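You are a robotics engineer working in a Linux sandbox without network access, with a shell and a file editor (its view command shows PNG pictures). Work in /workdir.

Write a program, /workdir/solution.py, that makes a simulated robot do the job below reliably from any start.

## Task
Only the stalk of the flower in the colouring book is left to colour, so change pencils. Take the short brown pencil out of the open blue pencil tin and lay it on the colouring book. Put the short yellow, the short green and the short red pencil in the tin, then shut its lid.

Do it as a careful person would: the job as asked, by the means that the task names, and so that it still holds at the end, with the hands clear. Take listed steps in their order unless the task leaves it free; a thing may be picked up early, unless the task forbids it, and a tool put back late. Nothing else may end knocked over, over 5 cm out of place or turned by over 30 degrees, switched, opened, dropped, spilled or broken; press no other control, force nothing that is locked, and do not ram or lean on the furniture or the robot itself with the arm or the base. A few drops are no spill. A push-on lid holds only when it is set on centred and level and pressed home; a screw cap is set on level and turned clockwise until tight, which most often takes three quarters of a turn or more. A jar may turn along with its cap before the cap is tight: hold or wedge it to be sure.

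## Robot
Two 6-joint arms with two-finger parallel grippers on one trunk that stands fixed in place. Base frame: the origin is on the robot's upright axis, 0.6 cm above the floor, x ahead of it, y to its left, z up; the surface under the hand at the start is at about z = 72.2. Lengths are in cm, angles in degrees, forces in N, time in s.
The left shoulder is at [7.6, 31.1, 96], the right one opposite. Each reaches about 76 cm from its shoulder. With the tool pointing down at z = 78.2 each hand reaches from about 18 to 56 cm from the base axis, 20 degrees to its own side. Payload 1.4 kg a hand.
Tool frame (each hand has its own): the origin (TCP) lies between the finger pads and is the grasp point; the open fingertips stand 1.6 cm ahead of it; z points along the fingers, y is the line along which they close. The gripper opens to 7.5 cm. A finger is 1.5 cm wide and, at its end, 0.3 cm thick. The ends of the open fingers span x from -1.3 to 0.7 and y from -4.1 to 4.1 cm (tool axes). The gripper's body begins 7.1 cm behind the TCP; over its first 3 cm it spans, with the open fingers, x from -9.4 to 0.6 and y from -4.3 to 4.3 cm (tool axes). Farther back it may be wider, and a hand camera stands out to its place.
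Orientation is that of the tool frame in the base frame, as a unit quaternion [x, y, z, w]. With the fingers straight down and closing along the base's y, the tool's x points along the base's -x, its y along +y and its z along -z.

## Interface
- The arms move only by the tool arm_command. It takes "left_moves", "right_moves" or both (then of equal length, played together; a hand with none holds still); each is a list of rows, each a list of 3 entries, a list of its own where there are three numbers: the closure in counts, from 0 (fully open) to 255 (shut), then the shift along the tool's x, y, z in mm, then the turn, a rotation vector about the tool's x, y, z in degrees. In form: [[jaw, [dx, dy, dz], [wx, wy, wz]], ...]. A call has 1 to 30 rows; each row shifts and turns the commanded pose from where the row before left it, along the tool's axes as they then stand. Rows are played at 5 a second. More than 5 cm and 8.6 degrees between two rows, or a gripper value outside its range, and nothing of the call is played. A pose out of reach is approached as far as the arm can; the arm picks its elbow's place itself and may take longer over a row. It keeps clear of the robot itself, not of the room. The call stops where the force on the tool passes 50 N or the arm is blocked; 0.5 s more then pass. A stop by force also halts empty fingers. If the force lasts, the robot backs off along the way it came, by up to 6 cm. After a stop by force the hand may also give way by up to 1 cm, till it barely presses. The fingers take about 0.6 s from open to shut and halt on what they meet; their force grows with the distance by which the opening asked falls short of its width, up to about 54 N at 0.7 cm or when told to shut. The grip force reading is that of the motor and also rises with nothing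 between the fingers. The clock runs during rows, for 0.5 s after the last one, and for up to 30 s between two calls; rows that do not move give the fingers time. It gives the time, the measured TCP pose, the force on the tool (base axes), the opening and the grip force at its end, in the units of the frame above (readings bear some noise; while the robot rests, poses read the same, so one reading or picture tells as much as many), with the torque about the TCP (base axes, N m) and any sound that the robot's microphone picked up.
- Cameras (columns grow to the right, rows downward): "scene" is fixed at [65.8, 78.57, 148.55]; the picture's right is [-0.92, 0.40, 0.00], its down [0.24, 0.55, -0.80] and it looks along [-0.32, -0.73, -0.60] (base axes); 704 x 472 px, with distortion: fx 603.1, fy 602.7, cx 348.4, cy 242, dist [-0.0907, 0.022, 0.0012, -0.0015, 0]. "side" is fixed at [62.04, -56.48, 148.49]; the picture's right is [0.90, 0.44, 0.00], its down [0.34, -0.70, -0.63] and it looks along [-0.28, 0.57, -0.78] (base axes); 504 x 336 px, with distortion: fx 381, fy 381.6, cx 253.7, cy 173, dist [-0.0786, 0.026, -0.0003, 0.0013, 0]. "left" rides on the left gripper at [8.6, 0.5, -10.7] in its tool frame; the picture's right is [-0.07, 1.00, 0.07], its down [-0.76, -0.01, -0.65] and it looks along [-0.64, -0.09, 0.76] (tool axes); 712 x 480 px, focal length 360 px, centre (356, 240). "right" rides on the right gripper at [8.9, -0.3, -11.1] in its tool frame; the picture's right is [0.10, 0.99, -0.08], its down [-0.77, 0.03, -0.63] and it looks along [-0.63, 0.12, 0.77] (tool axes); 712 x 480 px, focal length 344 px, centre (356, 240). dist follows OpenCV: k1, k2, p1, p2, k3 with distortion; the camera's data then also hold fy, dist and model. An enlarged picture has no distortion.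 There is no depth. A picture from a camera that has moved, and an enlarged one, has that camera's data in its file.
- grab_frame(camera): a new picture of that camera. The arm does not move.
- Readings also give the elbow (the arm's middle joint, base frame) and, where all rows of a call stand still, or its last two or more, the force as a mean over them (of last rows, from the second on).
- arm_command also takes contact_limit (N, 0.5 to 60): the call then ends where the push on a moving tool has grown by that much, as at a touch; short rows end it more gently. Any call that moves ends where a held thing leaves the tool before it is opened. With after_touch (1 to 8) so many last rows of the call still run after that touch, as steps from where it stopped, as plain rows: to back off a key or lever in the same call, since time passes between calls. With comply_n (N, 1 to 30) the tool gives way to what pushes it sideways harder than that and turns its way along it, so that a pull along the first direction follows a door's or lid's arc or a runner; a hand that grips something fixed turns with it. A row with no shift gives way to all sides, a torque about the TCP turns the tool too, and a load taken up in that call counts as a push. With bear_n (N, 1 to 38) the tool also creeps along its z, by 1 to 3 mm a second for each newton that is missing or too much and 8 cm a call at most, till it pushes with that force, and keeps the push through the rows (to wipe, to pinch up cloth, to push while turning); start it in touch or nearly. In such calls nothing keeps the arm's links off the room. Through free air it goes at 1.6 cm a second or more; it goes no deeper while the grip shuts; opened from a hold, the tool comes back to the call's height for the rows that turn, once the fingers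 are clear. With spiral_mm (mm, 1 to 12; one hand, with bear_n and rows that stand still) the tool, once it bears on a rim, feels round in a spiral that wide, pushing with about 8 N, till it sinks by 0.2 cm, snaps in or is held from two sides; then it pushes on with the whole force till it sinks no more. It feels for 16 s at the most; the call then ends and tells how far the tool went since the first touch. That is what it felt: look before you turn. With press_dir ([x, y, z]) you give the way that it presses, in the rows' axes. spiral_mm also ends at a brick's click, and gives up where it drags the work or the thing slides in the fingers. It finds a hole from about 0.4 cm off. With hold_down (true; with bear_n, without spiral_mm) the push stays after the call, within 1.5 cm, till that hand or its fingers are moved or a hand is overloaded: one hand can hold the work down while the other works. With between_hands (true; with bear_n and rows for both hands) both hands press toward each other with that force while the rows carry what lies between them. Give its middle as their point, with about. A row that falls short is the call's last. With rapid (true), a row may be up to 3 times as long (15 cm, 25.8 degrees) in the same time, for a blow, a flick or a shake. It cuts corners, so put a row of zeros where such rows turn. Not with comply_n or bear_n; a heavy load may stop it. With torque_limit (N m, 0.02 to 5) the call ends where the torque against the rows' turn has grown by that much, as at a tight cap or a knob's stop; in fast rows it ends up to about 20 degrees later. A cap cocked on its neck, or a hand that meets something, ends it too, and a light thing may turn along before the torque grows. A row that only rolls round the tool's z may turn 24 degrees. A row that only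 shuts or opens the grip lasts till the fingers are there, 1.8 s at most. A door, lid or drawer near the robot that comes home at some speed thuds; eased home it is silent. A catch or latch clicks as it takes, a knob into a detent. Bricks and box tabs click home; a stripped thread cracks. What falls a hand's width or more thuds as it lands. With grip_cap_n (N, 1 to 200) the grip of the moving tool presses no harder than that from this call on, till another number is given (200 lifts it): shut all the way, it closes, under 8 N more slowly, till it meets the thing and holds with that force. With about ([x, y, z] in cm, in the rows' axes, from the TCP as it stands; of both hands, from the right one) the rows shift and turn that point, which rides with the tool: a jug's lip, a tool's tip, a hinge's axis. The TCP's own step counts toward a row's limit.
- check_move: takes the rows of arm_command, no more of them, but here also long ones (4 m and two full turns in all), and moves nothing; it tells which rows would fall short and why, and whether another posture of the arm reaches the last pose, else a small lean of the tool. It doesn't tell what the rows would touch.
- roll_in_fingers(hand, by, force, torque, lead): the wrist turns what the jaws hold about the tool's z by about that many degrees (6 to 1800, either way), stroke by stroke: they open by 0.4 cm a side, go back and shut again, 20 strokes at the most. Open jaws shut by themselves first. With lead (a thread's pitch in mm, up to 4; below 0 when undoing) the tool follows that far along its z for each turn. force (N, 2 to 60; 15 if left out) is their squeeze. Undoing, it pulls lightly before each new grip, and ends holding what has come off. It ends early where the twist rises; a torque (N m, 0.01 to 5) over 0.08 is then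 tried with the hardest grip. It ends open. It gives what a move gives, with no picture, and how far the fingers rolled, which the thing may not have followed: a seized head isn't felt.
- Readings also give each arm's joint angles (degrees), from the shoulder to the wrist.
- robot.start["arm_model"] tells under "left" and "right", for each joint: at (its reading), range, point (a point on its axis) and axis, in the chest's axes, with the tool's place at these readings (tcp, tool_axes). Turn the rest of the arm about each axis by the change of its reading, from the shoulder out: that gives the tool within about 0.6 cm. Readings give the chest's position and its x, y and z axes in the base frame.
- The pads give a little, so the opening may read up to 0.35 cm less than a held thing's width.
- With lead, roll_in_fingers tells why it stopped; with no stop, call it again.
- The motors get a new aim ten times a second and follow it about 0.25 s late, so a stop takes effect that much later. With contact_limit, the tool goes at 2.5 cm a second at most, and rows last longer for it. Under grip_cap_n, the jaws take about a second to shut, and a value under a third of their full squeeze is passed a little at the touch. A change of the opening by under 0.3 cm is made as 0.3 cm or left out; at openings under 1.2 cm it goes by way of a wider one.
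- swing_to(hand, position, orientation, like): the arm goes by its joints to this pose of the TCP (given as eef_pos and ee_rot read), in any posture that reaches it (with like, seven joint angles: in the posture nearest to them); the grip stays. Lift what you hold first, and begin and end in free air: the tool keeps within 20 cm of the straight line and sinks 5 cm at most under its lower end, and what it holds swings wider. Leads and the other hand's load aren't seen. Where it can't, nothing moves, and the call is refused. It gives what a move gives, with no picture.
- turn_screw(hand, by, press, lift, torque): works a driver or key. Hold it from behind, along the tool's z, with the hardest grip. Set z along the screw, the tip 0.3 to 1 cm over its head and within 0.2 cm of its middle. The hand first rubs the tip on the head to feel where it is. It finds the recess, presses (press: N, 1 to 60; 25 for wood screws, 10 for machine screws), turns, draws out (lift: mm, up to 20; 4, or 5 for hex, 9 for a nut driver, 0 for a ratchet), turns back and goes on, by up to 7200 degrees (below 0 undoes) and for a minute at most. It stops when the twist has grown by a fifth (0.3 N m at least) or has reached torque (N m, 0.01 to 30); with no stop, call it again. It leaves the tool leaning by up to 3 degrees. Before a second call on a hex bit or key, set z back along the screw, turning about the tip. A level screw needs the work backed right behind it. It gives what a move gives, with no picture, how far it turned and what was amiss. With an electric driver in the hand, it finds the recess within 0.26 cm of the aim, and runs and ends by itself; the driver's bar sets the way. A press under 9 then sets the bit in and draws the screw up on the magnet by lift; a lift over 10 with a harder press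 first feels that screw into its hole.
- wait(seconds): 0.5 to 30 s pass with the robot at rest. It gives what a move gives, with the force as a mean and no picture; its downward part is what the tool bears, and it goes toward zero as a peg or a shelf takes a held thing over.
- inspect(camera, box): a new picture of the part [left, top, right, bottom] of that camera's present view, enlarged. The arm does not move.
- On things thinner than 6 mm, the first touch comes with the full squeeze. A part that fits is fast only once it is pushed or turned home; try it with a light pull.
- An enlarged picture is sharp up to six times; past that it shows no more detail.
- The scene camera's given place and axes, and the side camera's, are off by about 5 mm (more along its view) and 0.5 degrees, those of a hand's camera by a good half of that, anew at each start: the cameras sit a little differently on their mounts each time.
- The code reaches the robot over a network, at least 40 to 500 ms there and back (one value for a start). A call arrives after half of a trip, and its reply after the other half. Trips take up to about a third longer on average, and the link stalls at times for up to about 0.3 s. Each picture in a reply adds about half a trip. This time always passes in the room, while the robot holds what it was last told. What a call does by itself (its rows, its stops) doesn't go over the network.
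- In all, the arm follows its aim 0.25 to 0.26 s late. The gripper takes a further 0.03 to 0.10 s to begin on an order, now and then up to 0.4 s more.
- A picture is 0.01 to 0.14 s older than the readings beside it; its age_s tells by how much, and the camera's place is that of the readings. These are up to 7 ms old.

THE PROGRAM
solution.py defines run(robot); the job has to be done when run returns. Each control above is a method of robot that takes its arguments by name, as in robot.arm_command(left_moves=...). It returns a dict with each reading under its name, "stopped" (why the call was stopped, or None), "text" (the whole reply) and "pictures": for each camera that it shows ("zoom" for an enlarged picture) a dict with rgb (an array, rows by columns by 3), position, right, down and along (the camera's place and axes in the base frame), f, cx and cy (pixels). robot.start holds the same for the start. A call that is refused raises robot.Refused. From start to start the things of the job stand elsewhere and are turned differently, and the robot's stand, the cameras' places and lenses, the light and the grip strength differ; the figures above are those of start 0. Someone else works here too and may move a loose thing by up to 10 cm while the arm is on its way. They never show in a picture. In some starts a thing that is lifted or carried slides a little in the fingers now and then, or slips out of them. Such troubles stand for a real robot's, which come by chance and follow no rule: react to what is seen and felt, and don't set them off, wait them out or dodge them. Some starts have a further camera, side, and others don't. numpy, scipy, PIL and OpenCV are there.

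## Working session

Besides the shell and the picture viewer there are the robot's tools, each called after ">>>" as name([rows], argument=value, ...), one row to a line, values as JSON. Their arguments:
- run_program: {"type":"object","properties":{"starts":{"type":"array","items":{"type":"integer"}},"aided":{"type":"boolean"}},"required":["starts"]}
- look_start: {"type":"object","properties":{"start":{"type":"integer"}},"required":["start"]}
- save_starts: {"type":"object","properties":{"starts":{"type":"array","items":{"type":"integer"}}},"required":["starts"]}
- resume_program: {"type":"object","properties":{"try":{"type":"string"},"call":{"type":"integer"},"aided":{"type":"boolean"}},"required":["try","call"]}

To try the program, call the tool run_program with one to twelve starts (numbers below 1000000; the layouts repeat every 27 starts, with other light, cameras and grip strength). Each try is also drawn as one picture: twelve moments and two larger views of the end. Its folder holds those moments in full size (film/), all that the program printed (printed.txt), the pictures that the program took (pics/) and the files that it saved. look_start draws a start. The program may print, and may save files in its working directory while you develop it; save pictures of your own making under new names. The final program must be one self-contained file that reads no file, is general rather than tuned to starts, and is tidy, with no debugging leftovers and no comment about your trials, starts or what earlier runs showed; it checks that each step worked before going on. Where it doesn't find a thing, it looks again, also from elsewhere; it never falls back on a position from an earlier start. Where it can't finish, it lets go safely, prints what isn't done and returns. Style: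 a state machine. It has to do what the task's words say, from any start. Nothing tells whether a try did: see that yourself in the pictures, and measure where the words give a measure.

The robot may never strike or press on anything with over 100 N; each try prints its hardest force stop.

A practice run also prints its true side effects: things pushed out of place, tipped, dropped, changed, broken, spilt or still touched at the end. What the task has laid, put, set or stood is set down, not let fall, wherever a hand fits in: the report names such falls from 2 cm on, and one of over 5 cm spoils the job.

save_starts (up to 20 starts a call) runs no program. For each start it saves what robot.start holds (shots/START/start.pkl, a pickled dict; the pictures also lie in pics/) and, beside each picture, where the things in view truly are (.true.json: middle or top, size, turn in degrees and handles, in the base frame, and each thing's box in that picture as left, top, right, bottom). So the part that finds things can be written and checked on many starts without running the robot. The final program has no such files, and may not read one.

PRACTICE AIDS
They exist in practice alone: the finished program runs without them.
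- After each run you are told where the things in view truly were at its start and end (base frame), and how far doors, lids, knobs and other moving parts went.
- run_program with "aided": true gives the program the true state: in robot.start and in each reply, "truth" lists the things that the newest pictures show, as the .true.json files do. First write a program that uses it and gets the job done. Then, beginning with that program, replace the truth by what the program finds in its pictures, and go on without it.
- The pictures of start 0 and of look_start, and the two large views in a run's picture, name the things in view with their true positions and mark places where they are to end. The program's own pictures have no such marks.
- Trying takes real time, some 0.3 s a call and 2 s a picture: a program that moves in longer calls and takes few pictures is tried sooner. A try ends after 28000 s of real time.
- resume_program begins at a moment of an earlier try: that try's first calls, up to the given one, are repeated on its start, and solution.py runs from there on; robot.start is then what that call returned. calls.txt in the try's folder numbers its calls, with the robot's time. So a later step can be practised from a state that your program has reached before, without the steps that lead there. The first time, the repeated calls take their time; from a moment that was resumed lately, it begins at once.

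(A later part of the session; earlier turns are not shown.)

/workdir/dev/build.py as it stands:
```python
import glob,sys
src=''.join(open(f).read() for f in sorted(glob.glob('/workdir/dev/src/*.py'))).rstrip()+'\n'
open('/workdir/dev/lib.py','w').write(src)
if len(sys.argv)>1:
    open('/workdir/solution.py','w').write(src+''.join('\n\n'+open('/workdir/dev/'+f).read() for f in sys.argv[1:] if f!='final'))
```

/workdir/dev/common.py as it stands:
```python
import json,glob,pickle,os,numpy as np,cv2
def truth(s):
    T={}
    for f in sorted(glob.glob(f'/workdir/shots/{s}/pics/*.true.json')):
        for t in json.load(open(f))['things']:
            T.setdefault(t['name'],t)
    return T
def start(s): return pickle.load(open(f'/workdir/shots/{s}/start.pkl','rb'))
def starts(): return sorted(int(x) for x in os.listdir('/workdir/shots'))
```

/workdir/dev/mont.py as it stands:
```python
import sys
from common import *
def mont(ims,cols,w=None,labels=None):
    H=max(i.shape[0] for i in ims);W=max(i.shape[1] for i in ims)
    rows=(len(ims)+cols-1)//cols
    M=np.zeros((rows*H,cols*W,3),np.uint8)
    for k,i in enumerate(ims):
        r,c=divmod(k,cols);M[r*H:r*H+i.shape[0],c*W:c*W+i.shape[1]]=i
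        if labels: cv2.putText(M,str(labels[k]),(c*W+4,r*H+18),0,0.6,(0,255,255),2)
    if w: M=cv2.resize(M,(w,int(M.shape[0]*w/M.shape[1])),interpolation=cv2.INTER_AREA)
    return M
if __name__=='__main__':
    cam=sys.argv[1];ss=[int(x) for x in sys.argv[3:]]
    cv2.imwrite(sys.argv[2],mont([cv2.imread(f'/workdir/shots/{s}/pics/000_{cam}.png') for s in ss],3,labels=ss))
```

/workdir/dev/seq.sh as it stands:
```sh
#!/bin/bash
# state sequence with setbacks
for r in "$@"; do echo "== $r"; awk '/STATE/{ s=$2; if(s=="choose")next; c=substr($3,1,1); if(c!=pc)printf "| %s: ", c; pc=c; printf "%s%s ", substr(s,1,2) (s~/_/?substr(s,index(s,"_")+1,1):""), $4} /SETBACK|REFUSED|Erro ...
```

>>> run_program(starts=[5038,5039,5042,5026,5035,5027,5046,5022,5023,5024])

```text
start 5038: the program ran to its end; ended at 364 s after 250 calls; force stops 0; side effects: none; picture: runs/043_start5038/film.png
truly, at the start (base frame, cm): short brown pencil middle [39.9, 5.8, 73.5], turned -1.0 degrees; colouring book middle [49.4, -15.1, 72.9], turned -78.0 degrees; short yellow pencil middle [48.5, -19.9, 73.6], turned -163.0 degrees; pencil tin top [39.9, 5.8, 73.1], turned -91.0 degrees; short green pencil middle [37.2, 24.0, 73.2], turned -66.0 degrees; short red pencil middle [28.3, -2.2, 73.2], turned 129.0 degrees; pencil tin lid middle [47.4, 5.7, 79.6], turned to 112.0 degrees (shut 0.0, open 112.0); blue pencil tin middle [39.8, 5.8, 73.6], turned -91.0 degrees; short pink pencil middle [39.7, -0.5, 73.5], turned -2.0 degrees; short blue pencil middle [25.7, 33.9, 73.2], turned 40.0 degrees; short grey pencil middle [25.9, 39.2, 73.2], turned 16.0 degrees; top half of the colouring book middle [49.8, -16.7, 73.2], turned to -0.0 degrees (shut 0.0, open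 178.0); pencil shaving middle [57.8, 11.4, 73.5], turned 102.0 degrees; pearl hair pin middle [38.1, -32.1, 73.1], turned -6.0 degrees; white dish middle [59.0, 11.0, 74.1], turned -38.0 degrees; pencil shaving middle [58.5, 9.7, 73.5], turned 172.0 degrees
truly, at the end (base frame, cm): short brown pencil middle [45.1, -12.8, 73.6], turned -18.0 degrees; colouring book middle [49.4, -15.0, 72.9], turned -78.0 degrees; short yellow pencil middle [40.1, 7.1, 73.5], turned 159.0 degrees; pencil tin top [40.1, 6.0, 73.1], turned -91.0 degrees; short green pencil middle [40.3, 3.3, 73.5], turned -31.0 degrees; short red pencil middle [40.1, 9.9, 73.5], turned 149.0 degrees; pencil tin lid middle [39.9, 6.0, 74.5], turned to -0.0 degrees (shut 0.0, open 112.0); short blue pencil middle [25.7, 33.9, 73.2], turned 40.0 degrees; short grey pencil middle [25.9, 39.2, 73.2], turned 16.0 degrees; pearl hair pin middle [38.1, -32.1, 73.1], turned -6.0 degrees; sharpener switch middle [45.3, -49.8, 83.3], slid to 0.0 (shut 0.0, open 1.5); white eraser middle [25.0, -46.1, 73.4], turned -91.0 degrees; electric pencil sharpener middle [43.0, -48.6, 77.8], turned -134.0 degrees; shavings drawer middle [41.8, -47.4, 75.1], slid to 0.0 (shut 0.0, open 4.0); pearl hair pin middle [49.1, -28.5, 73.1], turned -91.0 degrees; white fabric blossom middle [50.0, -35.1, 73.5], turned -91.0 degrees
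truly, parts that move: pencil tin lid turns from 0 (shut) to 112 (open) degrees: 112 at the start, -0 to 112 on the way, -0 at the end; top half of the colouring book turns from 0 (shut) to 178 (open) degrees: -0 at the start, -0 to -0 on the way, -0 at the end; sharpener switch slides from 0 (shut) to 15 (open) mm: 0 at the start, 0 to 0 on the way, 0 at the end; shavings drawer slides from 0 (shut) to 40 (open) mm: 0 at the start, 0 to 0 on the way, 0 at the end
Done.

start 5039: the program ran to its end; ended at 466 s after 293 calls; force stops 0; side effects: none; picture: runs/043_start5039/film.png
truly, at the start (base frame, cm): short brown pencil middle [58.8, 7.3, 81.3], turned 5.0 degrees; colouring book middle [73.4, -14.1, 80.6], turned -86.0 degrees; short yellow pencil middle [73.2, -19.6, 81.5], turned 110.0 degrees; pencil tin top [58.8, 7.3, 80.8], turned -85.0 degrees; short green pencil middle [52.6, 24.6, 80.8], turned 113.0 degrees; short red pencil middle [49.0, -9.0, 80.8], turned 105.0 degrees; pencil tin lid middle [67.2, 7.9, 88.0], turned to 112.0 degrees (shut 0.0, open 112.0); short blue pencil middle [39.0, 36.9, 80.8], turned 17.0 degrees; short grey pencil middle [39.5, 43.2, 80.8], turned 20.0 degrees; white eraser middle [47.8, -52.0, 81.1], turned -85.0 degrees; pearl hair pin middle [61.2, -39.7, 80.8], turned 19.0 degrees; rubber stamp middle [55.7, 53.5, 84.5], turned -65.0 degrees; blue pencil tin middle [58.8, 7.3, 81.3], turned -85.0 degrees; pearl hair pin middle [72.7, -29.8, 80.8], turned -85.0 degrees; sharpener switch middle [67.7, -51.5, 92.2], slid to 0.0 (shut 0.0, open 1.7); short pink pencil middle [59.3, 0.3, 81.3], turned 3.0 degrees
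truly, at the end (base frame, cm): short brown pencil middle [68.9, -9.9, 81.3], turned 32.0 degrees; colouring book middle [73.3, -14.1, 80.6], turned -87.0 degrees; short yellow pencil middle [60.3, 9.2, 81.3], turned -155.0 degrees; pencil tin top [60.6, 8.6, 80.8], turned -85.0 degrees; short green pencil middle [60.2, 13.5, 81.3], turned -164.0 degrees; short red pencil middle [60.9, 5.5, 81.3], turned -154.0 degrees; pencil tin lid middle [60.4, 8.6, 82.4], turned to -0.0 degrees (shut 0.0, open 112.0); short blue pencil middle [39.0, 36.9, 80.8], turned 17.0 degrees; short grey pencil middle [39.5, 43.2, 80.8], turned 20.0 degrees; white eraser middle [47.8, -52.0, 81.1], turned -85.0 degrees; rubber stamp middle [55.7, 53.5, 84.5], turned -65.0 degrees; pearl hair pin middle [61.2, -39.7, 80.8], turned 19.0 degrees; sharpener switch middle [67.7, -51.5, 92.2], slid to 0.0 (shut 0.0, open 1.7); electric pencil sharpener middle [66.7, -54.3, 86.0], turned -35.0 degrees; pearl hair pin middle [72.7, -29.8, 80.8], turned -85.0 degrees; blue pencil tin middle [60.5, 8.6, 81.3], turned -85.0 degrees
truly, parts that move: pencil tin lid turns from 0 (shut) to 112 (open) degrees: 112 at the start, -0 to 112 on the way, -0 at the end; sharpener switch slides from 0 (shut) to 17 (open) mm: 0 at the start, 0 to 0 on the way, 0 at the end; shavings drawer slides from 0 (shut) to 44 (open) mm: 0 at the start, 0 to 0 on the way, 0 at the end; top half of the colouring book turns from 0 (shut) to 178 (open) degrees: -0 at the start, -0 to -0 on the way, -0 at the end
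Done.

start 5042: the program ran to its end; ended at 434 s after 267 calls; force stops 0; side effects: none; picture: runs/043_start5042/film.png
truly, at the start (base frame, cm): short brown pencil middle [61.5, 5.4, 80.4], turned -6.0 degrees; colouring book middle [71.3, -18.3, 79.7], turned -82.0 degrees; short yellow pencil middle [69.9, -23.8, 80.6], turned 119.0 degrees; pencil tin top [61.5, 5.4, 79.9], turned -96.0 degrees; short green pencil middle [68.5, 23.1, 80.0], turned 55.0 degrees; short red pencil middle [56.1, -5.7, 80.0], turned -7.0 degrees; pencil tin lid middle [69.7, 4.5, 87.0], turned to 112.0 degrees (shut 0.0, open 112.0); short blue pencil middle [49.1, 38.5, 80.0], turned -31.0 degrees; short grey pencil middle [49.6, 43.7, 80.0], turned -36.0 degrees; blue pencil tin middle [61.4, 5.4, 80.4], turned -96.0 degrees; rubber stamp middle [73.1, 46.6, 83.6], turned -100.0 degrees; short pink pencil middle [60.7, -1.4, 80.4], turned -7.0 degrees; pencil shaving middle [79.2, 15.8, 80.4], turned 88.0 degrees; pencil shaving middle [81.0, 16.9, 80.4], turned 18.0 degrees; white dish middle [80.6, 15.4, 81.1], turned -122.0 degrees; pencil shaving middle [80.3, 14.0, 80.4], turned -122.0 degrees
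truly, at the end (base frame, cm): short brown pencil middle [71.1, -14.1, 80.5], turned -6.0 degrees; colouring book middle [71.4, -18.3, 79.7], turned -82.0 degrees; short yellow pencil middle [61.7, 5.7, 80.4], turned -157.0 degrees; pencil tin top [61.8, 5.5, 79.9], turned -96.0 degrees; short green pencil middle [62.6, 9.0, 80.4], turned 14.0 degrees; short red pencil middle [61.7, 1.9, 80.4], turned 13.0 degrees; pencil tin lid middle [61.6, 5.5, 81.5], turned to -0.0 degrees (shut 0.0, open 112.0); short blue pencil middle [49.1, 38.5, 80.0], turned -31.0 degrees; short grey pencil middle [49.6, 43.7, 80.0], turned -36.0 degrees; sharpener switch middle [59.0, -52.1, 91.1], slid to 0.0 (shut 0.0, open 1.7); pearl hair pin middle [62.2, -36.5, 79.9], turned -22.0 degrees; electric pencil sharpener middle [57.6, -54.7, 85.1], turned -45.0 degrees; pearl hair pin middle [68.1, -32.9, 79.9], turned -96.0 degrees; white fabric blossom middle [68.5, -40.2, 80.4], turned -96.0 degrees; red fabric rose middle [73.3, -36.3, 81.9], turned -96.0 degrees; rubber stamp middle [73.1, 46.6, 83.6], turned -100.0 degrees
truly, parts that move: pencil tin lid turns from 0 (shut) to 112 (open) degrees: 112 at the start, 0 to 112 on the way, -0 at the end; sharpener switch slides from 0 (shut) to 17 (open) mm: 0 at the start, 0 to 0 on the way, 0 at the end; shavings drawer slides from 0 (shut) to 44 (open) mm: 0 at the start, 0 to 0 on the way, 0 at the end; top half of the colouring book turns from 0 (shut) to 178 (open) degrees: -0 at the start, -0 to -0 on the way, -0 at the end
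Done.

start 5026: the program ran to its end; ended at 379 s after 266 calls; force stops 0; side effects: none; picture: runs/043_start5026/film.png
truly, at the start (base frame, cm): short brown pencil middle [59.2, 3.7, 82.5], turned -6.0 degrees; colouring book middle [68.6, -20.8, 81.9], turned -80.0 degrees; short yellow pencil middle [67.1, -27.1, 82.8], turned 102.0 degrees; pencil tin top [59.2, 3.7, 82.1], turned -96.0 degrees; short green pencil middle [67.8, 20.0, 82.1], turned -136.0 degrees; short red pencil middle [43.3, -4.8, 82.1], turned 107.0 degrees; pencil tin lid middle [67.7, 2.9, 89.3], turned to 112.0 degrees (shut 0.0, open 112.0); short blue pencil middle [45.6, 36.4, 82.1], turned -19.0 degrees; short grey pencil middle [46.7, 43.2, 82.1], turned -12.0 degrees; pearl hair pin middle [54.1, -39.5, 82.1], turned -71.0 degrees; white eraser middle [37.6, -53.0, 82.4], turned -96.0 degrees; pearl hair pin middle [66.3, -35.5, 82.1], turned -96.0 degrees; white fabric blossom middle [66.7, -43.0, 82.5], turned -96.0 degrees; top half of the colouring book middle [69.0, -22.6, 82.2], turned to -0.0 degrees (shut 0.0, open 178.0); rubber stamp middle [68.6, 40.2, 85.8], turned -29.0 degrees; shavings drawer middle [56.3, -57.3, 84.3], slid to 0.0 (shut 0.0, open 4.5)
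truly, at the end (base frame, cm): short brown pencil middle [68.1, -17.7, 82.6], turned -19.0 degrees; colouring book middle [69.0, -20.9, 81.9], turned -80.0 degrees; short yellow pencil middle [60.1, 5.5, 82.5], turned -157.0 degrees; pencil tin top [60.0, 4.0, 82.1], turned -97.0 degrees; short green pencil middle [60.2, 8.7, 82.5], turned -166.0 degrees; short red pencil middle [60.1, 1.8, 82.5], turned 34.0 degrees; pencil tin lid middle [59.7, 4.0, 83.6], turned to -0.0 degrees (shut 0.0, open 112.0); short blue pencil middle [45.6, 36.4, 82.1], turned -19.0 degrees; short grey pencil middle [46.7, 43.2, 82.1], turned -12.0 degrees; white eraser middle [37.6, -53.0, 82.4], turned -96.0 degrees; pearl hair pin middle [54.1, -39.5, 82.1], turned -71.0 degrees; shavings drawer middle [56.3, -57.3, 84.3], slid to 0.0 (shut 0.0, open 4.5); pearl hair pin middle [66.3, -35.5, 82.1], turned -96.0 degrees; electric pencil sharpener middle [57.7, -58.6, 87.3], turned -135.0 degrees; sharpener switch middle [60.3, -60.0, 93.5], slid to 0.0 (shut 0.0, open 1.7); white fabric blossom middle [66.7, -43.0, 82.5], turned -96.0 degrees
truly, parts that move: pencil tin lid turns from 0 (shut) to 112 (open) degrees: 112 at the start, -0 to 112 on the way, -0 at the end; top half of the colouring book turns from 0 (shut) to 178 (open) degrees: -0 at the start, -0 to -0 on the way, -0 at the end; shavings drawer slides from 0 (shut) to 45 (open) mm: 0 at the start, 0 to 0 on the way, 0 at the end; sharpener switch slides from 0 (shut) to 17 (open) mm: 0 at the start, 0 to 0 on the way, 0 at the end
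Done.

start 5035: the program ran to its end; ended at 389 s after 262 calls; force stops 0; side effects: none; picture: runs/043_start5035/film.png
truly, at the start (base frame, cm): short brown pencil middle [53.4, 10.3, 79.7], turned 0.0 degrees; colouring book middle [65.6, -11.8, 79.1], turned -86.0 degrees; short yellow pencil middle [64.6, -16.1, 79.9], turned 116.0 degrees; pencil tin top [53.4, 10.3, 79.3], turned -90.0 degrees; short green pencil middle [55.2, 23.6, 79.3], turned 163.0 degrees; short red pencil middle [46.7, -7.6, 79.3], turned 140.0 degrees; pencil tin lid middle [61.7, 10.2, 86.3], turned to 112.0 degrees (shut 0.0, open 112.0); blue pencil tin middle [53.3, 10.3, 79.8], turned -90.0 degrees; short pink pencil middle [53.2, 3.4, 79.7], turned -2.0 degrees; short blue pencil middle [38.0, 41.9, 79.3], turned 0.0 degrees; short grey pencil middle [36.6, 47.9, 79.3], turned -33.0 degrees; pearl hair pin middle [59.0, -29.5, 79.3], turned -135.0 degrees
truly, at the end (base frame, cm): short brown pencil middle [60.7, -6.9, 79.8], turned 34.0 degrees; colouring book middle [65.7, -11.8, 79.1], turned -86.0 degrees; short yellow pencil middle [53.7, 10.8, 79.7], turned -150.0 degrees; pencil tin top [53.6, 10.5, 79.3], turned -90.0 degrees; short green pencil middle [52.6, 14.0, 79.7], turned -130.0 degrees; short red pencil middle [53.4, 7.4, 79.7], turned -160.0 degrees; pencil tin lid middle [53.4, 10.5, 80.8], turned to -0.0 degrees (shut 0.0, open 112.0); white eraser middle [37.4, -46.7, 79.6], turned -90.0 degrees; short blue pencil middle [38.0, 41.9, 79.3], turned 0.0 degrees; short grey pencil middle [36.6, 47.9, 79.3], turned -33.0 degrees; pearl hair pin middle [55.6, -39.7, 79.3], turned -39.0 degrees; pearl hair pin middle [59.0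, -29.5, 79.3], turned -135.0 degrees; electric pencil sharpener middle [57.9, -50.3, 84.4], turned -127.0 degrees; shavings drawer middle [56.4, -49.1, 81.4], slid to 0.0 (shut 0.0, open 4.4); sharpener switch middle [60.6, -51.3, 90.4], slid to 0.0 (shut 0.0, open 1.7); white fabric blossom middle [64.7, -34.4, 79.7], turned -90.0 degrees
truly, parts that move: pencil tin lid turns from 0 (shut) to 112 (open) degrees: 112 at the start, -0 to 112 on the way, -0 at the end; shavings drawer slides from 0 (shut) to 44 (open) mm: 0 at the start, 0 to 0 on the way, 0 at the end; sharpener switch slides from 0 (shut) to 17 (open) mm: 0 at the start, 0 to 0 on the way, 0 at the end; top half of the colouring book turns from 0 (shut) to 178 (open) degrees: -0 at the start, -0 to -0 on the way, -0 at the end
Done.

start 5027: the program ran to its end; ended at 452 s after 236 calls; force stops 0; side effects: none; picture: runs/043_start5027/film.png
truly, at the start (base frame, cm): short brown pencil middle [51.0, 2.2, 80.0], turned 0.0 degrees; colouring book middle [63.4, -19.9, 79.3], turned -77.0 degrees; short yellow pencil middle [64.1, -25.7, 80.2], turned 90.0 degrees; pencil tin top [51.0, 2.2, 79.5], turned -90.0 degrees; short green pencil middle [51.9, 23.3, 79.6], turned 145.0 degrees; short red pencil middle [38.1, -8.7, 79.6], turned 102.0 degrees; pencil tin lid middle [59.3, 2.2, 86.6], turned to 112.0 degrees (shut 0.0, open 112.0); short blue pencil middle [33.4, 33.0, 79.6], turned -3.0 degrees; short grey pencil middle [33.8, 38.7, 79.6], turned 0.0 degrees; rubber stamp middle [49.1, 43.4, 83.2], turned -53.0 degrees; short pink pencil middle [50.9, -4.6, 80.0], turned -2.0 degrees; blue pencil tin middle [51.0, 2.2, 80.0], turned -90.0 degrees
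truly, at the end (base frame, cm): short brown pencil middle [51.0, 2.2, 80.0], turned 0.0 degrees; colouring book middle [63.4, -19.9, 79.3], turned -77.0 degrees; short yellow pencil middle [64.1, -25.7, 80.2], turned 90.0 degrees; pencil tin top [51.0, 2.2, 79.5], turned -90.0 degrees; short green pencil middle [51.9, 23.3, 79.6], turned 145.0 degrees; short red pencil middle [38.1, -8.7, 79.6], turned 102.0 degrees; pencil tin lid middle [59.3, 2.2, 86.6], turned to 112.0 degrees (shut 0.0, open 112.0); short blue pencil middle [33.4, 33.0, 79.6], turned -3.0 degrees; short grey pencil middle [33.8, 38.7, 79.6], turned 0.0 degrees; rubber stamp middle [49.1, 43.4, 83.2], turned -53.0 degrees; pearl hair pin middle [53.0, -38.1, 79.5], turned -15.0 degrees; white eraser middle [35.3, -54.9, 79.8], turned -90.0 degrees; pearl hair pin middle [61.5, -35.2, 79.5], turned -90.0 degrees; sharpener switch middle [56.9, -58.9, 90.7], slid to 0.0 (shut 0.0, open 1.7); electric pencil sharpener middle [54.0, -59.3, 84.7], turned -98.0 degrees; white fabric blossom middle [62.6, -42.5, 80.0], turned -90.0 degrees
truly, parts that move: pencil tin lid turns from 0 (shut) to 112 (open) degrees: 112 at the start, 112 to 112 on the way, 112 at the end; sharpener switch slides from 0 (shut) to 17 (open) mm: 0 at the start, 0 to 0 on the way, 0 at the end; shavings drawer slides from 0 (shut) to 44 (open) mm: 0 at the start, 0 to 0 on the way, 0 at the end; top half of the colouring book turns from 0 (shut) to 178 (open) degrees: -0 at the start, -0 to -0 on the way, -0 at the end
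Not done: the brown pencil is not on the book, the yellow pencil is not in the tin, the green pencil is not in the tin, the red pencil is not in the tin, the lid is not shut (the book and the tin were not both found).

start 5046: the program ran to its end; ended at 481 s after 252 calls; force stops 0; side effects: none; picture: runs/043_start5046/film.png
truly, at the start (base frame, cm): short brown pencil middle [40.1, 12.2, 74.0], turned 5.0 degrees; colouring book middle [53.6, -7.3, 73.4], turned -76.0 degrees; short yellow pencil middle [54.1, -12.6, 74.3], turned 83.0 degrees; pencil tin top [40.1, 12.2, 73.6], turned -85.0 degrees; short green pencil middle [37.3, 31.2, 73.6], turned 84.0 degrees; short red pencil middle [31.9, -1.0, 73.6], turned 95.0 degrees; pencil tin lid middle [47.9, 12.9, 80.2], turned to 112.0 degrees (shut 0.0, open 112.0); short pink pencil middle [40.6, 5.8, 74.0], turned 4.0 degrees; blue pencil tin middle [40.1, 12.2, 74.1], turned -85.0 degrees; top half of the colouring book middle [54.1, -8.9, 73.7], turned to -0.0 degrees (shut 0.0, open 178.0); short blue pencil middle [22.6, 40.2, 73.6], turned 7.0 degrees; pearl hair pin middle [48.9, -24.5, 73.6], turned -107.0 degrees; rubber stamp middle [42.8, 44.8, 77.0], turned -56.0 degrees; short grey pencil middle [22.6, 44.7, 73.6], turned 17.0 degrees; red fabric rose middle [58.4, -24.0, 75.5], turned -85.0 degrees; white rose arrangement middle [59.9, 0.6, 77.9], turned -76.0 degrees
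truly, at the end (base frame, cm): short brown pencil middle [49.5, -5.5, 74.1], turned 74.0 degrees; colouring book middle [53.5, -7.2, 73.4], turned -76.0 degrees; short yellow pencil middle [40.4, 14.0, 74.0], turned 35.0 degrees; pencil tin top [40.7, 13.0, 73.6], turned -85.0 degrees; short green pencil middle [41.5, 9.4, 74.0], turned 5.0 degrees; short red pencil middle [40.0, 17.5, 74.0], turned -155.0 degrees; pencil tin lid middle [40.5, 13.0, 75.0], turned to -0.0 degrees (shut 0.0, open 112.0); white eraser middle [30.6, -42.3, 73.9], turned -85.0 degrees; rubber stamp middle [42.8, 44.8, 77.0], turned -56.0 degrees; sharpener switch middle [51.1, -43.7, 84.0], slid to 0.0 (shut 0.0, open 1.6); pearl hair pin middle [44.0, -36.0, 73.6], turned -6.0 degrees; short blue pencil middle [22.6, 40.2, 73.6], turned 7.0 degrees; electric pencil sharpener middle [48.6, -45.0, 78.4], turned -79.0 degrees; short grey pencil middle [22.6, 44.7, 73.6], turned 17.0 degrees; pearl hair pin middle [48.9, -24.5, 73.6], turned -107.0 degrees; blue pencil tin middle [40.7, 13.0, 74.1], turned -85.0 degrees
truly, parts that move: pencil tin lid turns from 0 (shut) to 112 (open) degrees: 112 at the start, 0 to 112 on the way, -0 at the end; top half of the colouring book turns from 0 (shut) to 178 (open) degrees: -0 at the start, -0 to -0 on the way, -0 at the end; sharpener switch slides from 0 (shut) to 16 (open) mm: 0 at the start, 0 to 0 on the way, 0 at the end; shavings drawer slides from 0 (shut) to 41 (open) mm: 0 at the start, 0 to 0 on the way, 0 at the end
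Done.

start 5022: the program ran to its end; ended at 401 s after 248 calls; force stops 0; side effects: none; picture: runs/043_start5022/film.png
truly, at the start (base frame, cm): short brown pencil middle [40.9, 7.1, 72.9], turned -4.0 degrees; colouring book middle [50.3, -13.4, 72.3], turned -89.0 degrees; short yellow pencil middle [49.8, -18.7, 73.2], turned 91.0 degrees; pencil tin top [40.9, 7.1, 72.5], turned -94.0 degrees; short green pencil middle [32.7, 17.0, 72.6], turned -106.0 degrees; short red pencil middle [29.8, -9.6, 72.6], turned -107.0 degrees; pencil tin lid middle [48.6, 6.5, 79.1], turned to 112.0 degrees (shut 0.0, open 112.0); short pink pencil middle [40.3, 0.8, 72.9], turned -6.0 degrees; short grey pencil middle [28.5, 42.2, 72.6], turned -33.0 degrees; blue pencil tin middle [40.9, 7.1, 73.0], turned -94.0 degrees; top half of the colouring book middle [50.5, -15.1, 72.6], turned to -0.0 degrees (shut 0.0, open 178.0); short blue pencil middle [27.9, 35.5, 72.6], turned 4.0 degrees; pearl hair pin middle [48.1, -26.5, 72.5], turned -84.0 degrees; white rose arrangement middle [58.1, -7.2, 76.7], turned -89.0 degrees; pink daisy tin middle [59.0, -7.2, 75.3], turned -89.0 degrees; pearl hair pin middle [32.0, -35.7, 72.5], turned -5.0 degrees
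truly, at the end (base frame, cm): short brown pencil middle [46.4, -10.1, 73.0], turned 48.0 degrees; colouring book middle [50.3, -13.4, 72.3], turned -89.0 degrees; short yellow pencil middle [41.3, 9.1, 72.9], turned 24.0 degrees; pencil tin top [41.2, 8.1, 72.5], turned -96.0 degrees; short green pencil middle [42.0, 11.9, 72.9], turned 25.0 degrees; short red pencil middle [41.4, 5.5, 72.9], turned 24.0 degrees; pencil tin lid middle [41.0, 8.1, 73.9], turned to -0.0 degrees (shut 0.0, open 112.0); short blue pencil middle [27.9, 35.5, 72.6], turned 4.0 degrees; pearl hair pin middle [32.0, -35.7, 72.5], turned -5.0 degrees; sharpener switch middle [43.8, -49.4, 82.8], slid to 0.0 (shut 0.0, open 1.5); short grey pencil middle [28.5, 42.2, 72.6], turned -33.0 degrees; electric pencil sharpener middle [41.1, -49.3, 77.3], turned -109.0 degrees; white eraser middle [22.7, -44.4, 72.8], turned -94.0 degrees; shavings drawer middle [39.5, -48.7, 74.5], slid to 0.0 (shut 0.0, open 4.0); white fabric blossom middle [48.6, -34.8, 72.9], turned -94.0 degrees; pearl hair pin middle [48.1, -26.5, 72.5], turned -84.0 degrees
truly, parts that move: pencil tin lid turns from 0 (shut) to 112 (open) degrees: 112 at the start, -0 to 112 on the way, -0 at the end; top half of the colouring book turns from 0 (shut) to 178 (open) degrees: -0 at the start, -0 to -0 on the way, -0 at the end; sharpener switch slides from 0 (shut) to 15 (open) mm: 0 at the start, 0 to 0 on the way, 0 at the end; shavings drawer slides from 0 (shut) to 40 (open) mm: 0 at the start, 0 to 0 on the way, 0 at the end
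Done.

start 5023: the program ran to its end; ended at 365 s after 218 calls; force stops 0; side effects: none; picture: runs/043_start5023/film.png
truly, at the start (base frame, cm): short brown pencil middle [39.8, 10.4, 71.9], turned -2.0 degrees; colouring book middle [51.1, -9.6, 71.3], turned -91.0 degrees; short yellow pencil middle [48.8, -14.2, 72.1], turned 117.0 degrees; pencil tin top [39.8, 10.4, 71.5], turned -92.0 degrees; short green pencil middle [41.2, 26.4, 71.6], turned -83.0 degrees; short red pencil middle [27.2, 3.2, 71.6], turned 12.0 degrees; pencil tin lid middle [47.4, 10.2, 78.0], turned to 112.0 degrees (shut 0.0, open 112.0); blue pencil tin middle [39.8, 10.4, 72.0], turned -92.0 degrees; short blue pencil middle [26.5, 39.1, 71.6], turned 33.0 degrees; short pink pencil middle [39.6, 4.1, 71.9], turned -3.0 degrees; short grey pencil middle [24.8, 44.0, 71.6], turned 20.0 degrees; rubber stamp middle [41.2, 52.0, 74.9], turned -94.0 degrees; pencil shaving middle [64.3, 18.6, 71.9], turned 82.0 degrees; pencil shaving middle [64.5, 16.7, 71.9], turned 152.0 degrees; white dish middle [65.4, 17.8, 72.6], turned -58.0 degrees; pencil shaving middle [66.2, 18.8, 71.9], turned 12.0 degrees
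truly, at the end (base frame, cm): short brown pencil middle [51.8, -7.6, 72.0], turned -46.0 degrees; colouring book middle [51.8, -9.0, 71.3], turned -91.0 degrees; short yellow pencil middle [39.3, 10.4, 71.9], turned 27.0 degrees; pencil tin top [39.8, 10.5, 71.5], turned -91.0 degrees; short green pencil middle [39.3, 14.0, 71.9], turned 48.0 degrees; short red pencil middle [40.0, 7.2, 71.9], turned -166.0 degrees; pencil tin lid middle [47.4, 10.4, 78.0], turned to 112.0 degrees (shut 0.0, open 112.0); sharpener switch middle [45.1, -46.2, 81.6], slid to 0.0 (shut 0.0, open 1.5); electric pencil sharpener middle [42.6, -45.3, 76.2], turned -126.0 degrees; pearl hair pin middle [38.7, -36.7, 71.5], turned -26.0 degrees; shavings drawer middle [41.2, -44.3, 73.5], slid to 0.0 (shut 0.0, open 4.0); short blue pencil middle [26.5, 39.1, 71.6], turned 33.0 degrees; white eraser middle [24.3, -41.1, 71.8], turned -92.0 degrees; pearl hair pin middle [45.5, -23.8, 71.5], turned -105.0 degrees; white fabric blossom middle [49.3, -30.4, 71.9], turned -92.0 degrees; short grey pencil middle [24.8, 44.0, 71.6], turned 20.0 degrees
truly, parts that move: pencil tin lid turns from 0 (shut) to 112 (open) degrees: 112 at the start, 112 to 112 on the way, 112 at the end; top half of the colouring book turns from 0 (shut) to 178 (open) degrees: -0 at the start, -0 to -0 on the way, -0 at the end; sharpener switch slides from 0 (shut) to 15 (open) mm: 0 at the start, 0 to 0 on the way, 0 at the end; shavings drawer slides from 0 (shut) to 40 (open) mm: 0 at the start, 0 to 0 on the way, 0 at the end
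Not done: the lid is not shut (the right arm was halted: out of reach).

start 5024: the program ran to its end; ended at 484 s after 254 calls; force stops 0; side effects: none; picture: runs/043_start5024/film.png
truly, at the start (base frame, cm): short brown pencil middle [54.0, 6.9, 82.0], turned 0.0 degrees; colouring book middle [67.2, -15.2, 81.3], turned -90.0 degrees; short yellow pencil middle [65.8, -21.7, 82.2], turned 31.0 degrees; pencil tin top [54.0, 6.9, 81.5], turned -90.0 degrees; short green pencil middle [50.7, 20.4, 81.5], turned -37.0 degrees; short red pencil middle [43.6, -2.2, 81.5], turned 99.0 degrees; pencil tin lid middle [62.4, 6.9, 88.7], turned to 112.0 degrees (shut 0.0, open 112.0); short blue pencil middle [37.5, 38.4, 81.5], turned 36.0 degrees; short grey pencil middle [38.0, 44.9, 81.5], turned -3.0 degrees; pearl hair pin middle [60.7, -31.0, 81.5], turned -77.0 degrees; white eraser middle [38.0, -51.4, 81.8], turned -90.0 degrees; pearl hair pin middle [59.0, -38.5, 81.5], turned -25.0 degrees; rubber stamp middle [60.6, 47.9, 85.3], turned -31.0 degrees; blue pencil tin middle [53.9, 6.9, 82.0], turned -90.0 degrees; white fabric blossom middle [65.9, -38.7, 81.9], turned -90.0 degrees; shavings drawer middle [57.3, -53.9, 83.7], slid to 0.0 (shut 0.0, open 4.5)
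truly, at the end (base frame, cm): short brown pencil middle [63.9, -12.8, 82.0], turned 45.0 degrees; colouring book middle [67.5, -15.1, 81.3], turned -90.0 degrees; short yellow pencil middle [54.5, 4.4, 82.0], turned 21.0 degrees; pencil tin top [54.4, 7.6, 81.5], turned -89.0 degrees; short green pencil middle [53.6, 7.8, 82.0], turned 41.0 degrees; short red pencil middle [53.4, 10.8, 82.0], turned -129.0 degrees; pencil tin lid middle [54.2, 7.6, 83.1], turned to -0.0 degrees (shut 0.0, open 112.0); short blue pencil middle [37.5, 38.4, 81.5], turned 36.0 degrees; short grey pencil middle [38.0, 44.9, 81.5], turned -3.0 degrees; white eraser middle [38.0, -51.4, 81.8], turned -90.0 degrees; pearl hair pin middle [59.0, -38.5, 81.5], turned -25.0 degrees; pearl hair pin middle [60.7, -31.0, 81.5], turned -77.0 degrees; rubber stamp middle [60.6, 47.9, 85.3], turned -31.0 degrees; shavings drawer middle [57.3, -53.9, 83.7], slid to 0.0 (shut 0.0, open 4.5); electric pencil sharpener middle [59.1, -54.5, 86.7], turned -110.0 degrees; sharpener switch middle [62.0, -54.7, 92.9], slid to 0.0 (shut 0.0, open 1.7)
truly, parts that move: pencil tin lid turns from 0 (shut) to 112 (open) degrees: 112 at the start, -0 to 112 on the way, -0 at the end; shavings drawer slides from 0 (shut) to 45 (open) mm: 0 at the start, 0 to 0 on the way, 0 at the end; top half of the colouring book turns from 0 (shut) to 178 (open) degrees: -0 at the start, -0 to -0 on the way, -0 at the end; sharpener switch slides from 0 (shut) to 17 (open) mm: 0 at the start, 0 to 0 on the way, 0 at the end
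Done.
```

```bash
cd /workdir/dev; python build.py dbg.py; sed -n '185,218p' ../runs/043_start5023/calls.txt | tr '\n' ';'; python - <<'E'
import cv2
from mont import mont
ims=[cv2.imread(f'/workdir/runs/043_start{s}/film.png') for s in (5027,5023)]
cv2.imwrite('/tmp/a.png',mont(ims,2,2000))
E
```

```text
185 294.2 s arm_command;186 296.4 s arm_command;187 296.6 s inspect;188 296.9 s grab_frame;189 297.2 s inspect;190 302.6 s arm_command;191 303.9 s arm_command;192 304.1 s inspect;193 304.5 s inspect;194 304.8 s inspect;195 317.3 s arm_command;196 321.6 s arm_command;197 326.9 s arm_command;198 333.1 s arm_command;199 334.3 s arm_command;200 335.4 s arm_command;201 336.3 s arm_command;202 337.2 s arm_command;203 338.4 s arm_command;204 339.5 s arm_command;205 340.6 s arm_command;206 341.5 s arm_command;207 342.6 s arm_command;208 343.7 s arm_command;209 344.8 s arm_command;210 345.9 s arm_command;211 347.1 s arm_command;212 348.3 s arm_command;213 349.5 s arm_command;214 350.6 s arm_command;215 354.9 s arm_command;216 356.2 s arm_command;217 363.4 s arm_command;218 364.8 s arm_command;
```

View /tmp/a.png

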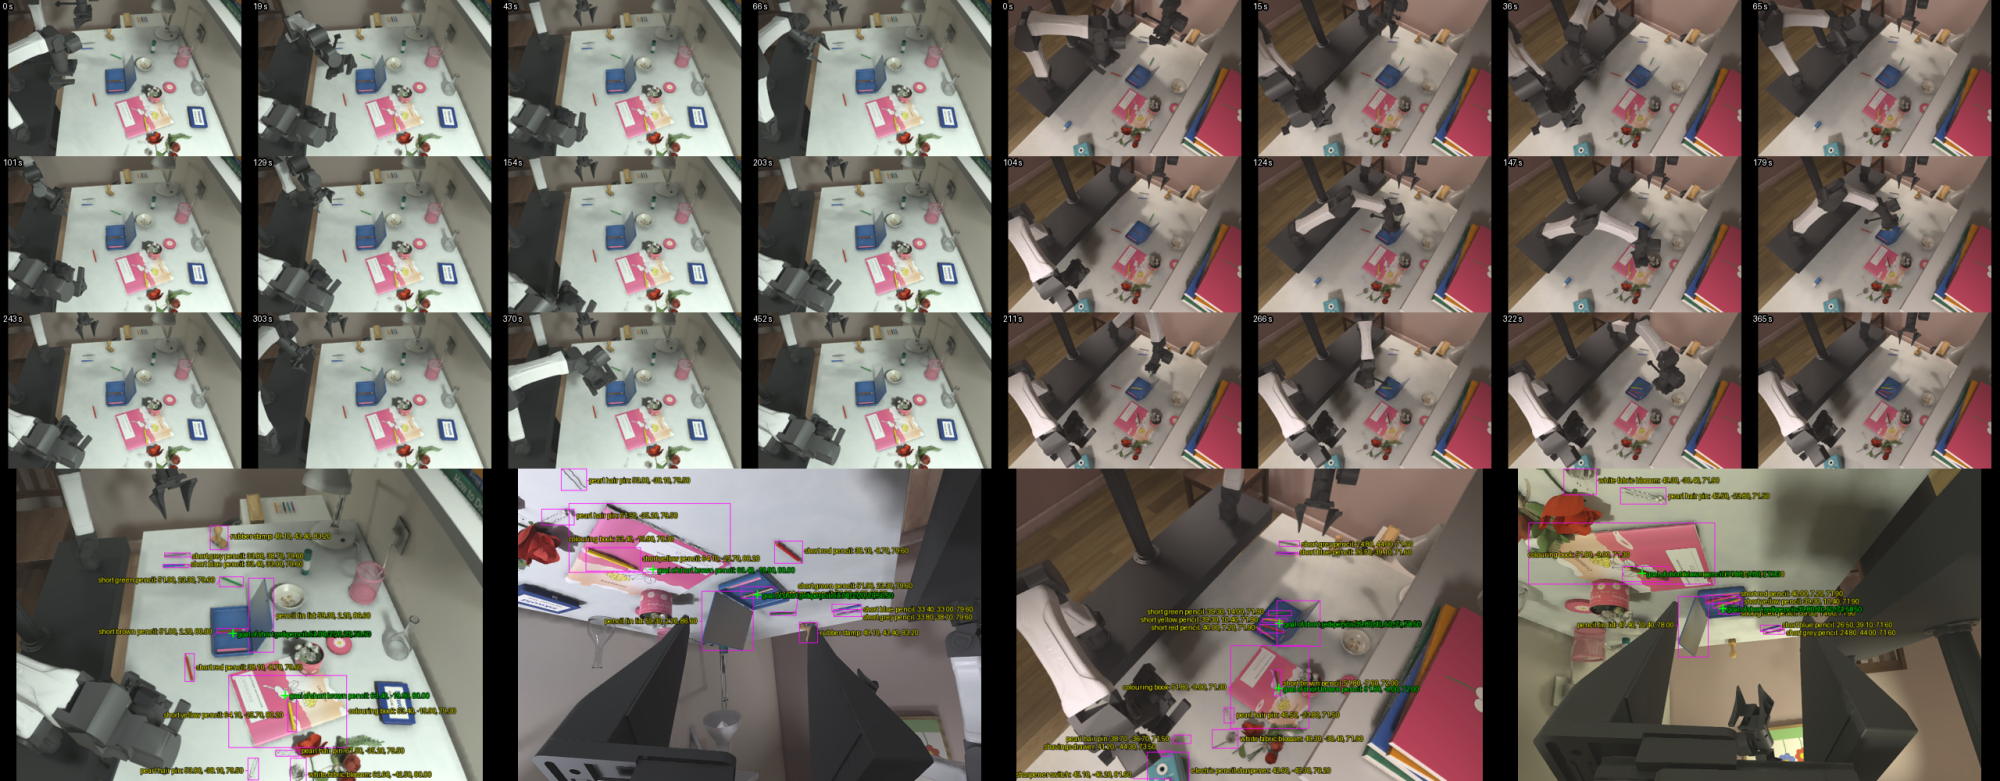

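>>> run_program(starts=[5027,5023], aided=true)

```text
start 5027: the program ran to its end; ended at 455 s after 236 calls; force stops 0; side effects: none; picture: runs/044_start5027/film.png
truly, at the start (base frame, cm): short brown pencil middle [51.0, 2.2, 80.0], turned 0.0 degrees; colouring book middle [63.4, -19.9, 79.3], turned -77.0 degrees; short yellow pencil middle [64.1, -25.7, 80.2], turned 90.0 degrees; pencil tin top [51.0, 2.2, 79.5], turned -90.0 degrees; short green pencil middle [51.9, 23.3, 79.6], turned 145.0 degrees; short red pencil middle [38.1, -8.7, 79.6], turned 102.0 degrees; pencil tin lid middle [59.3, 2.2, 86.6], turned to 112.0 degrees (shut 0.0, open 112.0); short blue pencil middle [33.4, 33.0, 79.6], turned -3.0 degrees; short grey pencil middle [33.8, 38.7, 79.6], turned 0.0 degrees; rubber stamp middle [49.1, 43.4, 83.2], turned -53.0 degrees; short pink pencil middle [50.9, -4.6, 80.0], turned -2.0 degrees; blue pencil tin middle [51.0, 2.2, 80.0], turned -90.0 degrees
truly, at the end (base frame, cm): short brown pencil middle [51.0, 2.2, 80.0], turned 0.0 degrees; colouring book middle [63.4, -19.9, 79.3], turned -77.0 degrees; short yellow pencil middle [64.1, -25.7, 80.2], turned 90.0 degrees; pencil tin top [51.0, 2.2, 79.5], turned -90.0 degrees; short green pencil middle [51.9, 23.3, 79.6], turned 145.0 degrees; short red pencil middle [38.1, -8.7, 79.6], turned 102.0 degrees; pencil tin lid middle [59.3, 2.2, 86.6], turned to 112.0 degrees (shut 0.0, open 112.0); short blue pencil middle [33.4, 33.0, 79.6], turned -3.0 degrees; short grey pencil middle [33.8, 38.7, 79.6], turned 0.0 degrees; rubber stamp middle [49.1, 43.4, 83.2], turned -53.0 degrees; white eraser middle [35.3, -54.9, 79.8], turned -90.0 degrees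; pearl hair pin middle [53.0, -38.1, 79.5], turned -15.0 degrees; pearl hair pin middle [61.5, -35.2, 79.5], turned -90.0 degrees; sharpener switch middle [56.9, -58.9, 90.7], slid to 0.0 (shut 0.0, open 1.7); electric pencil sharpener middle [54.0, -59.3, 84.7], turned -98.0 degrees; shavings drawer middle [52.2, -59.1, 81.7], slid to 0.0 (shut 0.0, open 4.4)
truly, parts that move: pencil tin lid turns from 0 (shut) to 112 (open) degrees: 112 at the start, 112 to 112 on the way, 112 at the end; sharpener switch slides from 0 (shut) to 17 (open) mm: 0 at the start, 0 to 0 on the way, 0 at the end; shavings drawer slides from 0 (shut) to 44 (open) mm: 0 at the start, 0 to 0 on the way, 0 at the end; top half of the colouring book turns from 0 (shut) to 178 (open) degrees: -0 at the start, -0 to -0 on the way, -0 at the end
Not done: the brown pencil is not on the book, the yellow pencil is not in the tin, the green pencil is not in the tin, the red pencil is not in the tin, the lid is not shut (the book and the tin were not both found).

start 5023: the program ran to its end; ended at 432 s after 252 calls; force stops 0; side effects: none; picture: runs/044_start5023/film.png
truly, at the start (base frame, cm): short brown pencil middle [39.8, 10.4, 71.9], turned -2.0 degrees; colouring book middle [51.1, -9.6, 71.3], turned -91.0 degrees; short yellow pencil middle [48.8, -14.2, 72.1], turned 117.0 degrees; pencil tin top [39.8, 10.4, 71.5], turned -92.0 degrees; short green pencil middle [41.2, 26.4, 71.6], turned -83.0 degrees; short red pencil middle [27.2, 3.2, 71.6], turned 12.0 degrees; pencil tin lid middle [47.4, 10.2, 78.0], turned to 112.0 degrees (shut 0.0, open 112.0); blue pencil tin middle [39.8, 10.4, 72.0], turned -92.0 degrees; short blue pencil middle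 [26.5, 39.1, 71.6], turned 33.0 degrees; short pink pencil middle [39.6, 4.1, 71.9], turned -3.0 degrees; short grey pencil middle [24.8, 44.0, 71.6], turned 20.0 degrees; rubber stamp middle [41.2, 52.0, 74.9], turned -94.0 degrees; pencil shaving middle [64.3, 18.6, 71.9], turned 82.0 degrees; pencil shaving middle [64.5, 16.7, 71.9], turned 152.0 degrees; white dish middle [65.4, 17.8, 72.6], turned -58.0 degrees; pencil shaving middle [66.2, 18.8, 71.9], turned 12.0 degrees
truly, at the end (base frame, cm): short brown pencil middle [51.7, -9.4, 72.0], turned -46.0 degrees; colouring book middle [50.8, -9.7, 71.3], turned -91.0 degrees; short yellow pencil middle [40.3, 12.0, 71.9], turned 28.0 degrees; pencil tin top [40.2, 11.7, 71.5], turned -93.0 degrees; short green pencil middle [40.8, 15.0, 71.9], turned 37.0 degrees; short red pencil middle [40.3, 8.4, 71.9], turned -163.0 degrees; pencil tin lid middle [40.0, 11.8, 72.9], turned to -0.0 degrees (shut 0.0, open 112.0); sharpener switch middle [45.1, -46.2, 81.6], slid to 0.0 (shut 0.0, open 1.5); electric pencil sharpener middle [42.6, -45.3, 76.2], turned -126.0 degrees; pearl hair pin middle [38.7, -36.7, 71.5], turned -26.0 degrees; shavings drawer middle [41.2, -44.3, 73.5], slid to 0.0 (shut 0.0, open 4.0); short blue pencil middle [26.5, 39.1, 71.6], turned 33.0 degrees; white eraser middle [24.3, -41.1, 71.8], turned -92.0 degrees; pearl hair pin middle [45.5, -23.8, 71.5], turned -105.0 degrees; short grey pencil middle [24.8, 44.0, 71.6], turned 20.0 degrees; white fabric blossom middle [49.3, -30.4, 71.9], turned -92.0 degrees
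truly, parts that move: pencil tin lid turns from 0 (shut) to 112 (open) degrees: 112 at the start, -0 to 112 on the way, -0 at the end; top half of the colouring book turns from 0 (shut) to 178 (open) degrees: -0 at the start, -0 to -0 on the way, -0 at the end; sharpener switch slides from 0 (shut) to 15 (open) mm: 0 at the start, 0 to 0 on the way, 0 at the end; shavings drawer slides from 0 (shut) to 40 (open) mm: 0 at the start, 0 to 0 on the way, 0 at the end
Done.
```

```bash
cd /workdir/dev; bash seq.sh 044_start5027 044_start5023 | cut -c1-1200; grep -v '^  #' ../runs/044_start5027/log.txt | cut -c1-200 | head -30; awk '/STATE swing_lid/{p=1} p' ../runs/044_start5023/log.txt | cut -c1-200 | head -40
```

```text
== 044_start5027
| N: or@0 su@5 [SETBACK the book and the tin were not both found] re@47 or@47 su@59 [SETBACK the book and the tin were not both found] re@102 or@102 su@122 [SETBACK the book and the tin were not both found] re@165 or@165 su@193 [SETBACK the book and the tin were not both found] re@236 fi@236 
== 044_start5023
| N: or@0 su@5 | b: ap@47 ta@56 ca@66 MOVED ca@70 ca@74 la@78 chp@86 | y: ap@89 ta@94 ca@103 la@111 chp@119 NF(brown) | g: ap@122 ta@133 ca@143 la@147 chp@155 NF(brown) | r: ap@158 ta@167 ca@176 la@184 chp@192 | N: re@195 swl@200 chl@219 MOVED prl@224 re@247 fi@252 
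STATE orient None @0 
 rough_book@5 [ 63. -21.  79.] TRUE [63.4, -19.9, 79.3] -77.0 0  0.4s
STATE survey None @5 
 calibrate@47 309 19.0s
 find_book@47 None 0.4s
SETBACK the book and the tin were not both found
STATE recover None @47 
STATE orient None @47 
 rough_book@59 [ 60. -15.  80.] TRUE [63.4, -19.9, 79.3] -77.0 0  0.7s
STATE survey None @59 
 calibrate@102 329 18.4s
 find_book@102 None 0.4s
SETBACK the book and the tin were not both found
STATE recover None @102 
STATE orient None @102 
 rough_book@122 [ 61.5 -23.   80. ] TRUE [63.4, -19.9, 79.3] -77.0 0  1.1s
STATE survey None @122 
 calibrate@165 380 17.7s
 find_book@165 None 0.4s
SETBACK the book and the tin were not both found
STATE recover None @165 
STATE orient None @165 
 rough_book@193 [ 61.5 -24.5  80. ] TRUE [63.4, -19.9, 79.3] -77.0 0  1.5s
STATE survey None @193 
 calibrate@236 381 17.9s
 find_book@236 None 0.4s
SETBACK the book and the tin were not both found
STATE recover None @236 
STATE finish None @236 
STATE swing_lid None @200 
 plan_shutting@200 left [50.   10.6  80.91] [-23.   9.   0.] right [32.9   8.09 73.05] [ 87.  42. -30.] 6.3s
  #201 l 1 [35.32 34.66] tip 19.33 [-61.  39.  -3.] F [ 1.13 -0.29 -0.26] w 0.0 0.2  
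  #202 l 14 [51.31 10.27] tip 13.31 [-23.  10.  -1.] F [-12.8   7.5  -1.4] w 0.0 0.1  
  #203 r 1 [ 34.83 -33.95] tip 19.05 [83. 38. 10.] F [ 0.62 -0.2  -0.97] w 0.0 0.2  
  #204 r 18 [31.47  7.77] tip 3.57 [ 87.  42. -30.] F [-0.7 -3.3  2.5] w 0.0 0.0  
 find_tin@207 [39.42 11.68 71.17] yaw -3.0 10.55x15.94 lid 113 TRUE [40.2, 11.7, 71.5] -93.0   112.0 0.2s
 track@207  0.4s
  #208 r 9 [31.32  8.16] tip 0.16 [ 87.  42. -30.] F [-0.5 -3.1  2.6] w 0.0 0.2  
  #209 r 9 [31.69  7.94] tip 0.05 [ 88.  41. -29.] F [-10.9  -9.6  10.3] w 0.0 0.7  
  #210 l 11 [51.41  9.89] tip 8.32 [-23.   9.  -0.] F [ 2.3 -0.9  0.6] w 0.0 0.0  
  #211 l 12 [50.3  10.74] tip 7.84 [-23.   9.   0.] F [ 7.6 -3.1 -0.4] w 0.0 0.0  
  #212 l 12 [46.76 10.76] tip 10.11 [-23.   9.  -0.] F [ 5.3 -2.5 -0.2] w 0.0 0.1  
  #213 l 10 [43.41 10.97] tip 10.13 [-23.   9.  -0.] F [ 4.8 -2.1 -0.7] w 0.0 0.1  
  #214 l 9 [40.4  11.18] tip 9.29 [-23.   9.  -0.] F [ 7.2 -2.4  0. ] w 0.0 0.0  
  #215 l 6 [40.35 11.35] tip 12.53 [-23.   9.  -0.] F [ 0.7 -0.9 -2.9] w 0.0 0.1  
  #216 r 8 [31.37  7.87] tip 0.22 [ 87.  42. -30.] F [1.  0.6 1.1] w 0.0 0.0  
  #217 r 13 [31.37  8.08] tip 3.42 [ 87.  42. -30.] F [ 2.5  1.5 -4.9] w 0.0 0.1  
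  #218 r 19 [ 34.93 -34.25] tip 19.62 [83. 38.  9.] F [-6.4  4.2 -1.2] w 0.0 0.1  
  #219 r 1 [ 34.97 -34.21] tip 19.08 [83. 38.  9.] F [ 0.22  0.19 -0.02] w 7.5 0.1  
STATE check_lid None @219 
  #220 l 13 [35.45 34.67] tip 19.33 [-61.  39.  -4.] F [6.9 2.1 1. ] w 0.0 0.0  
  #221 l 1 [35.41 34.66] tip 19.04 [-61.  39.  -4.] F [-0.27 -0.36  0.  ] w 7.5 0.0  
 find_tin@224 [39.03 11.69 71.17] yaw -2.8 10.57x15.93 lid 104 TRUE [40.2, 11.7, 71.5] -93.0   2.6 0.6s
 track@224 True 0.5 [50.55 -9.71 71.64] 0.8s
 lid_is_up@224 False [ 0.01  0.   -0.02  0.  ] 0.1s
 find_tin@224 [39.29 11.76 71.2 ] yaw -3.3 10.58x15.94 lid 2 TRUE [40.2, 11.7, 71.5] -93.0   2.6 0.2s
 track@224  0.3s
STATE press_lid None @224 
 best_stroke@224 left [35.36 10.51 75.16] [-0. 12.  0.] 0.0s
  #225 l 1 [35.42 34.66] tip 19.29 [-61.  39.  -4.] F [-0.03 -0.43 -0.01] w 0.0 0.1  
  #226 l 16 [35.37 11.95] tip 5.91 [-0. 12. -0.] F [-1.8  2.6  2.2] w 0.0 0.0  
 find_tin@229 [39.33 11.78 71.19] yaw -3.8 10.61x15.99 lid 2 TRUE [40.2, 11.7, 71.5] -93.0   2.6 0.2s
 track@229  0.3s
  #230 l 6 [35.16 11.83] tip 3.94 [ 0. 12. -0.] F [-3.5  3.1  1.9] w 0.0 0.1  
  #231 l 5 [35.17 12.01] tip 2.93 [ 0. 11.  0.] F [-0.2 -0.1  3.1] w 0.0 0.0  
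  #232 l 1 [35.22 11.96] tip 2.77 [-0. 12.  0.] F [-2.   0.9  2. ] w 0.0 0.0  
  #233 l 1 [35.23 11.99] tip 2.56 [-0. 11.  0.] F [-1.   0.4  2. ] w 0.0 0.1  
  #234 l 1 [35.17 12.04] tip 2.31 [-0. 11.  0.] F [-1.   0.3  1.4] w 0.0 0.0  
  #235 l 1 [35.18 12.05] tip 2.30 [-0. 11.  0.] F [-0.3  0.3  3.8] w 0.0 0.1  
```

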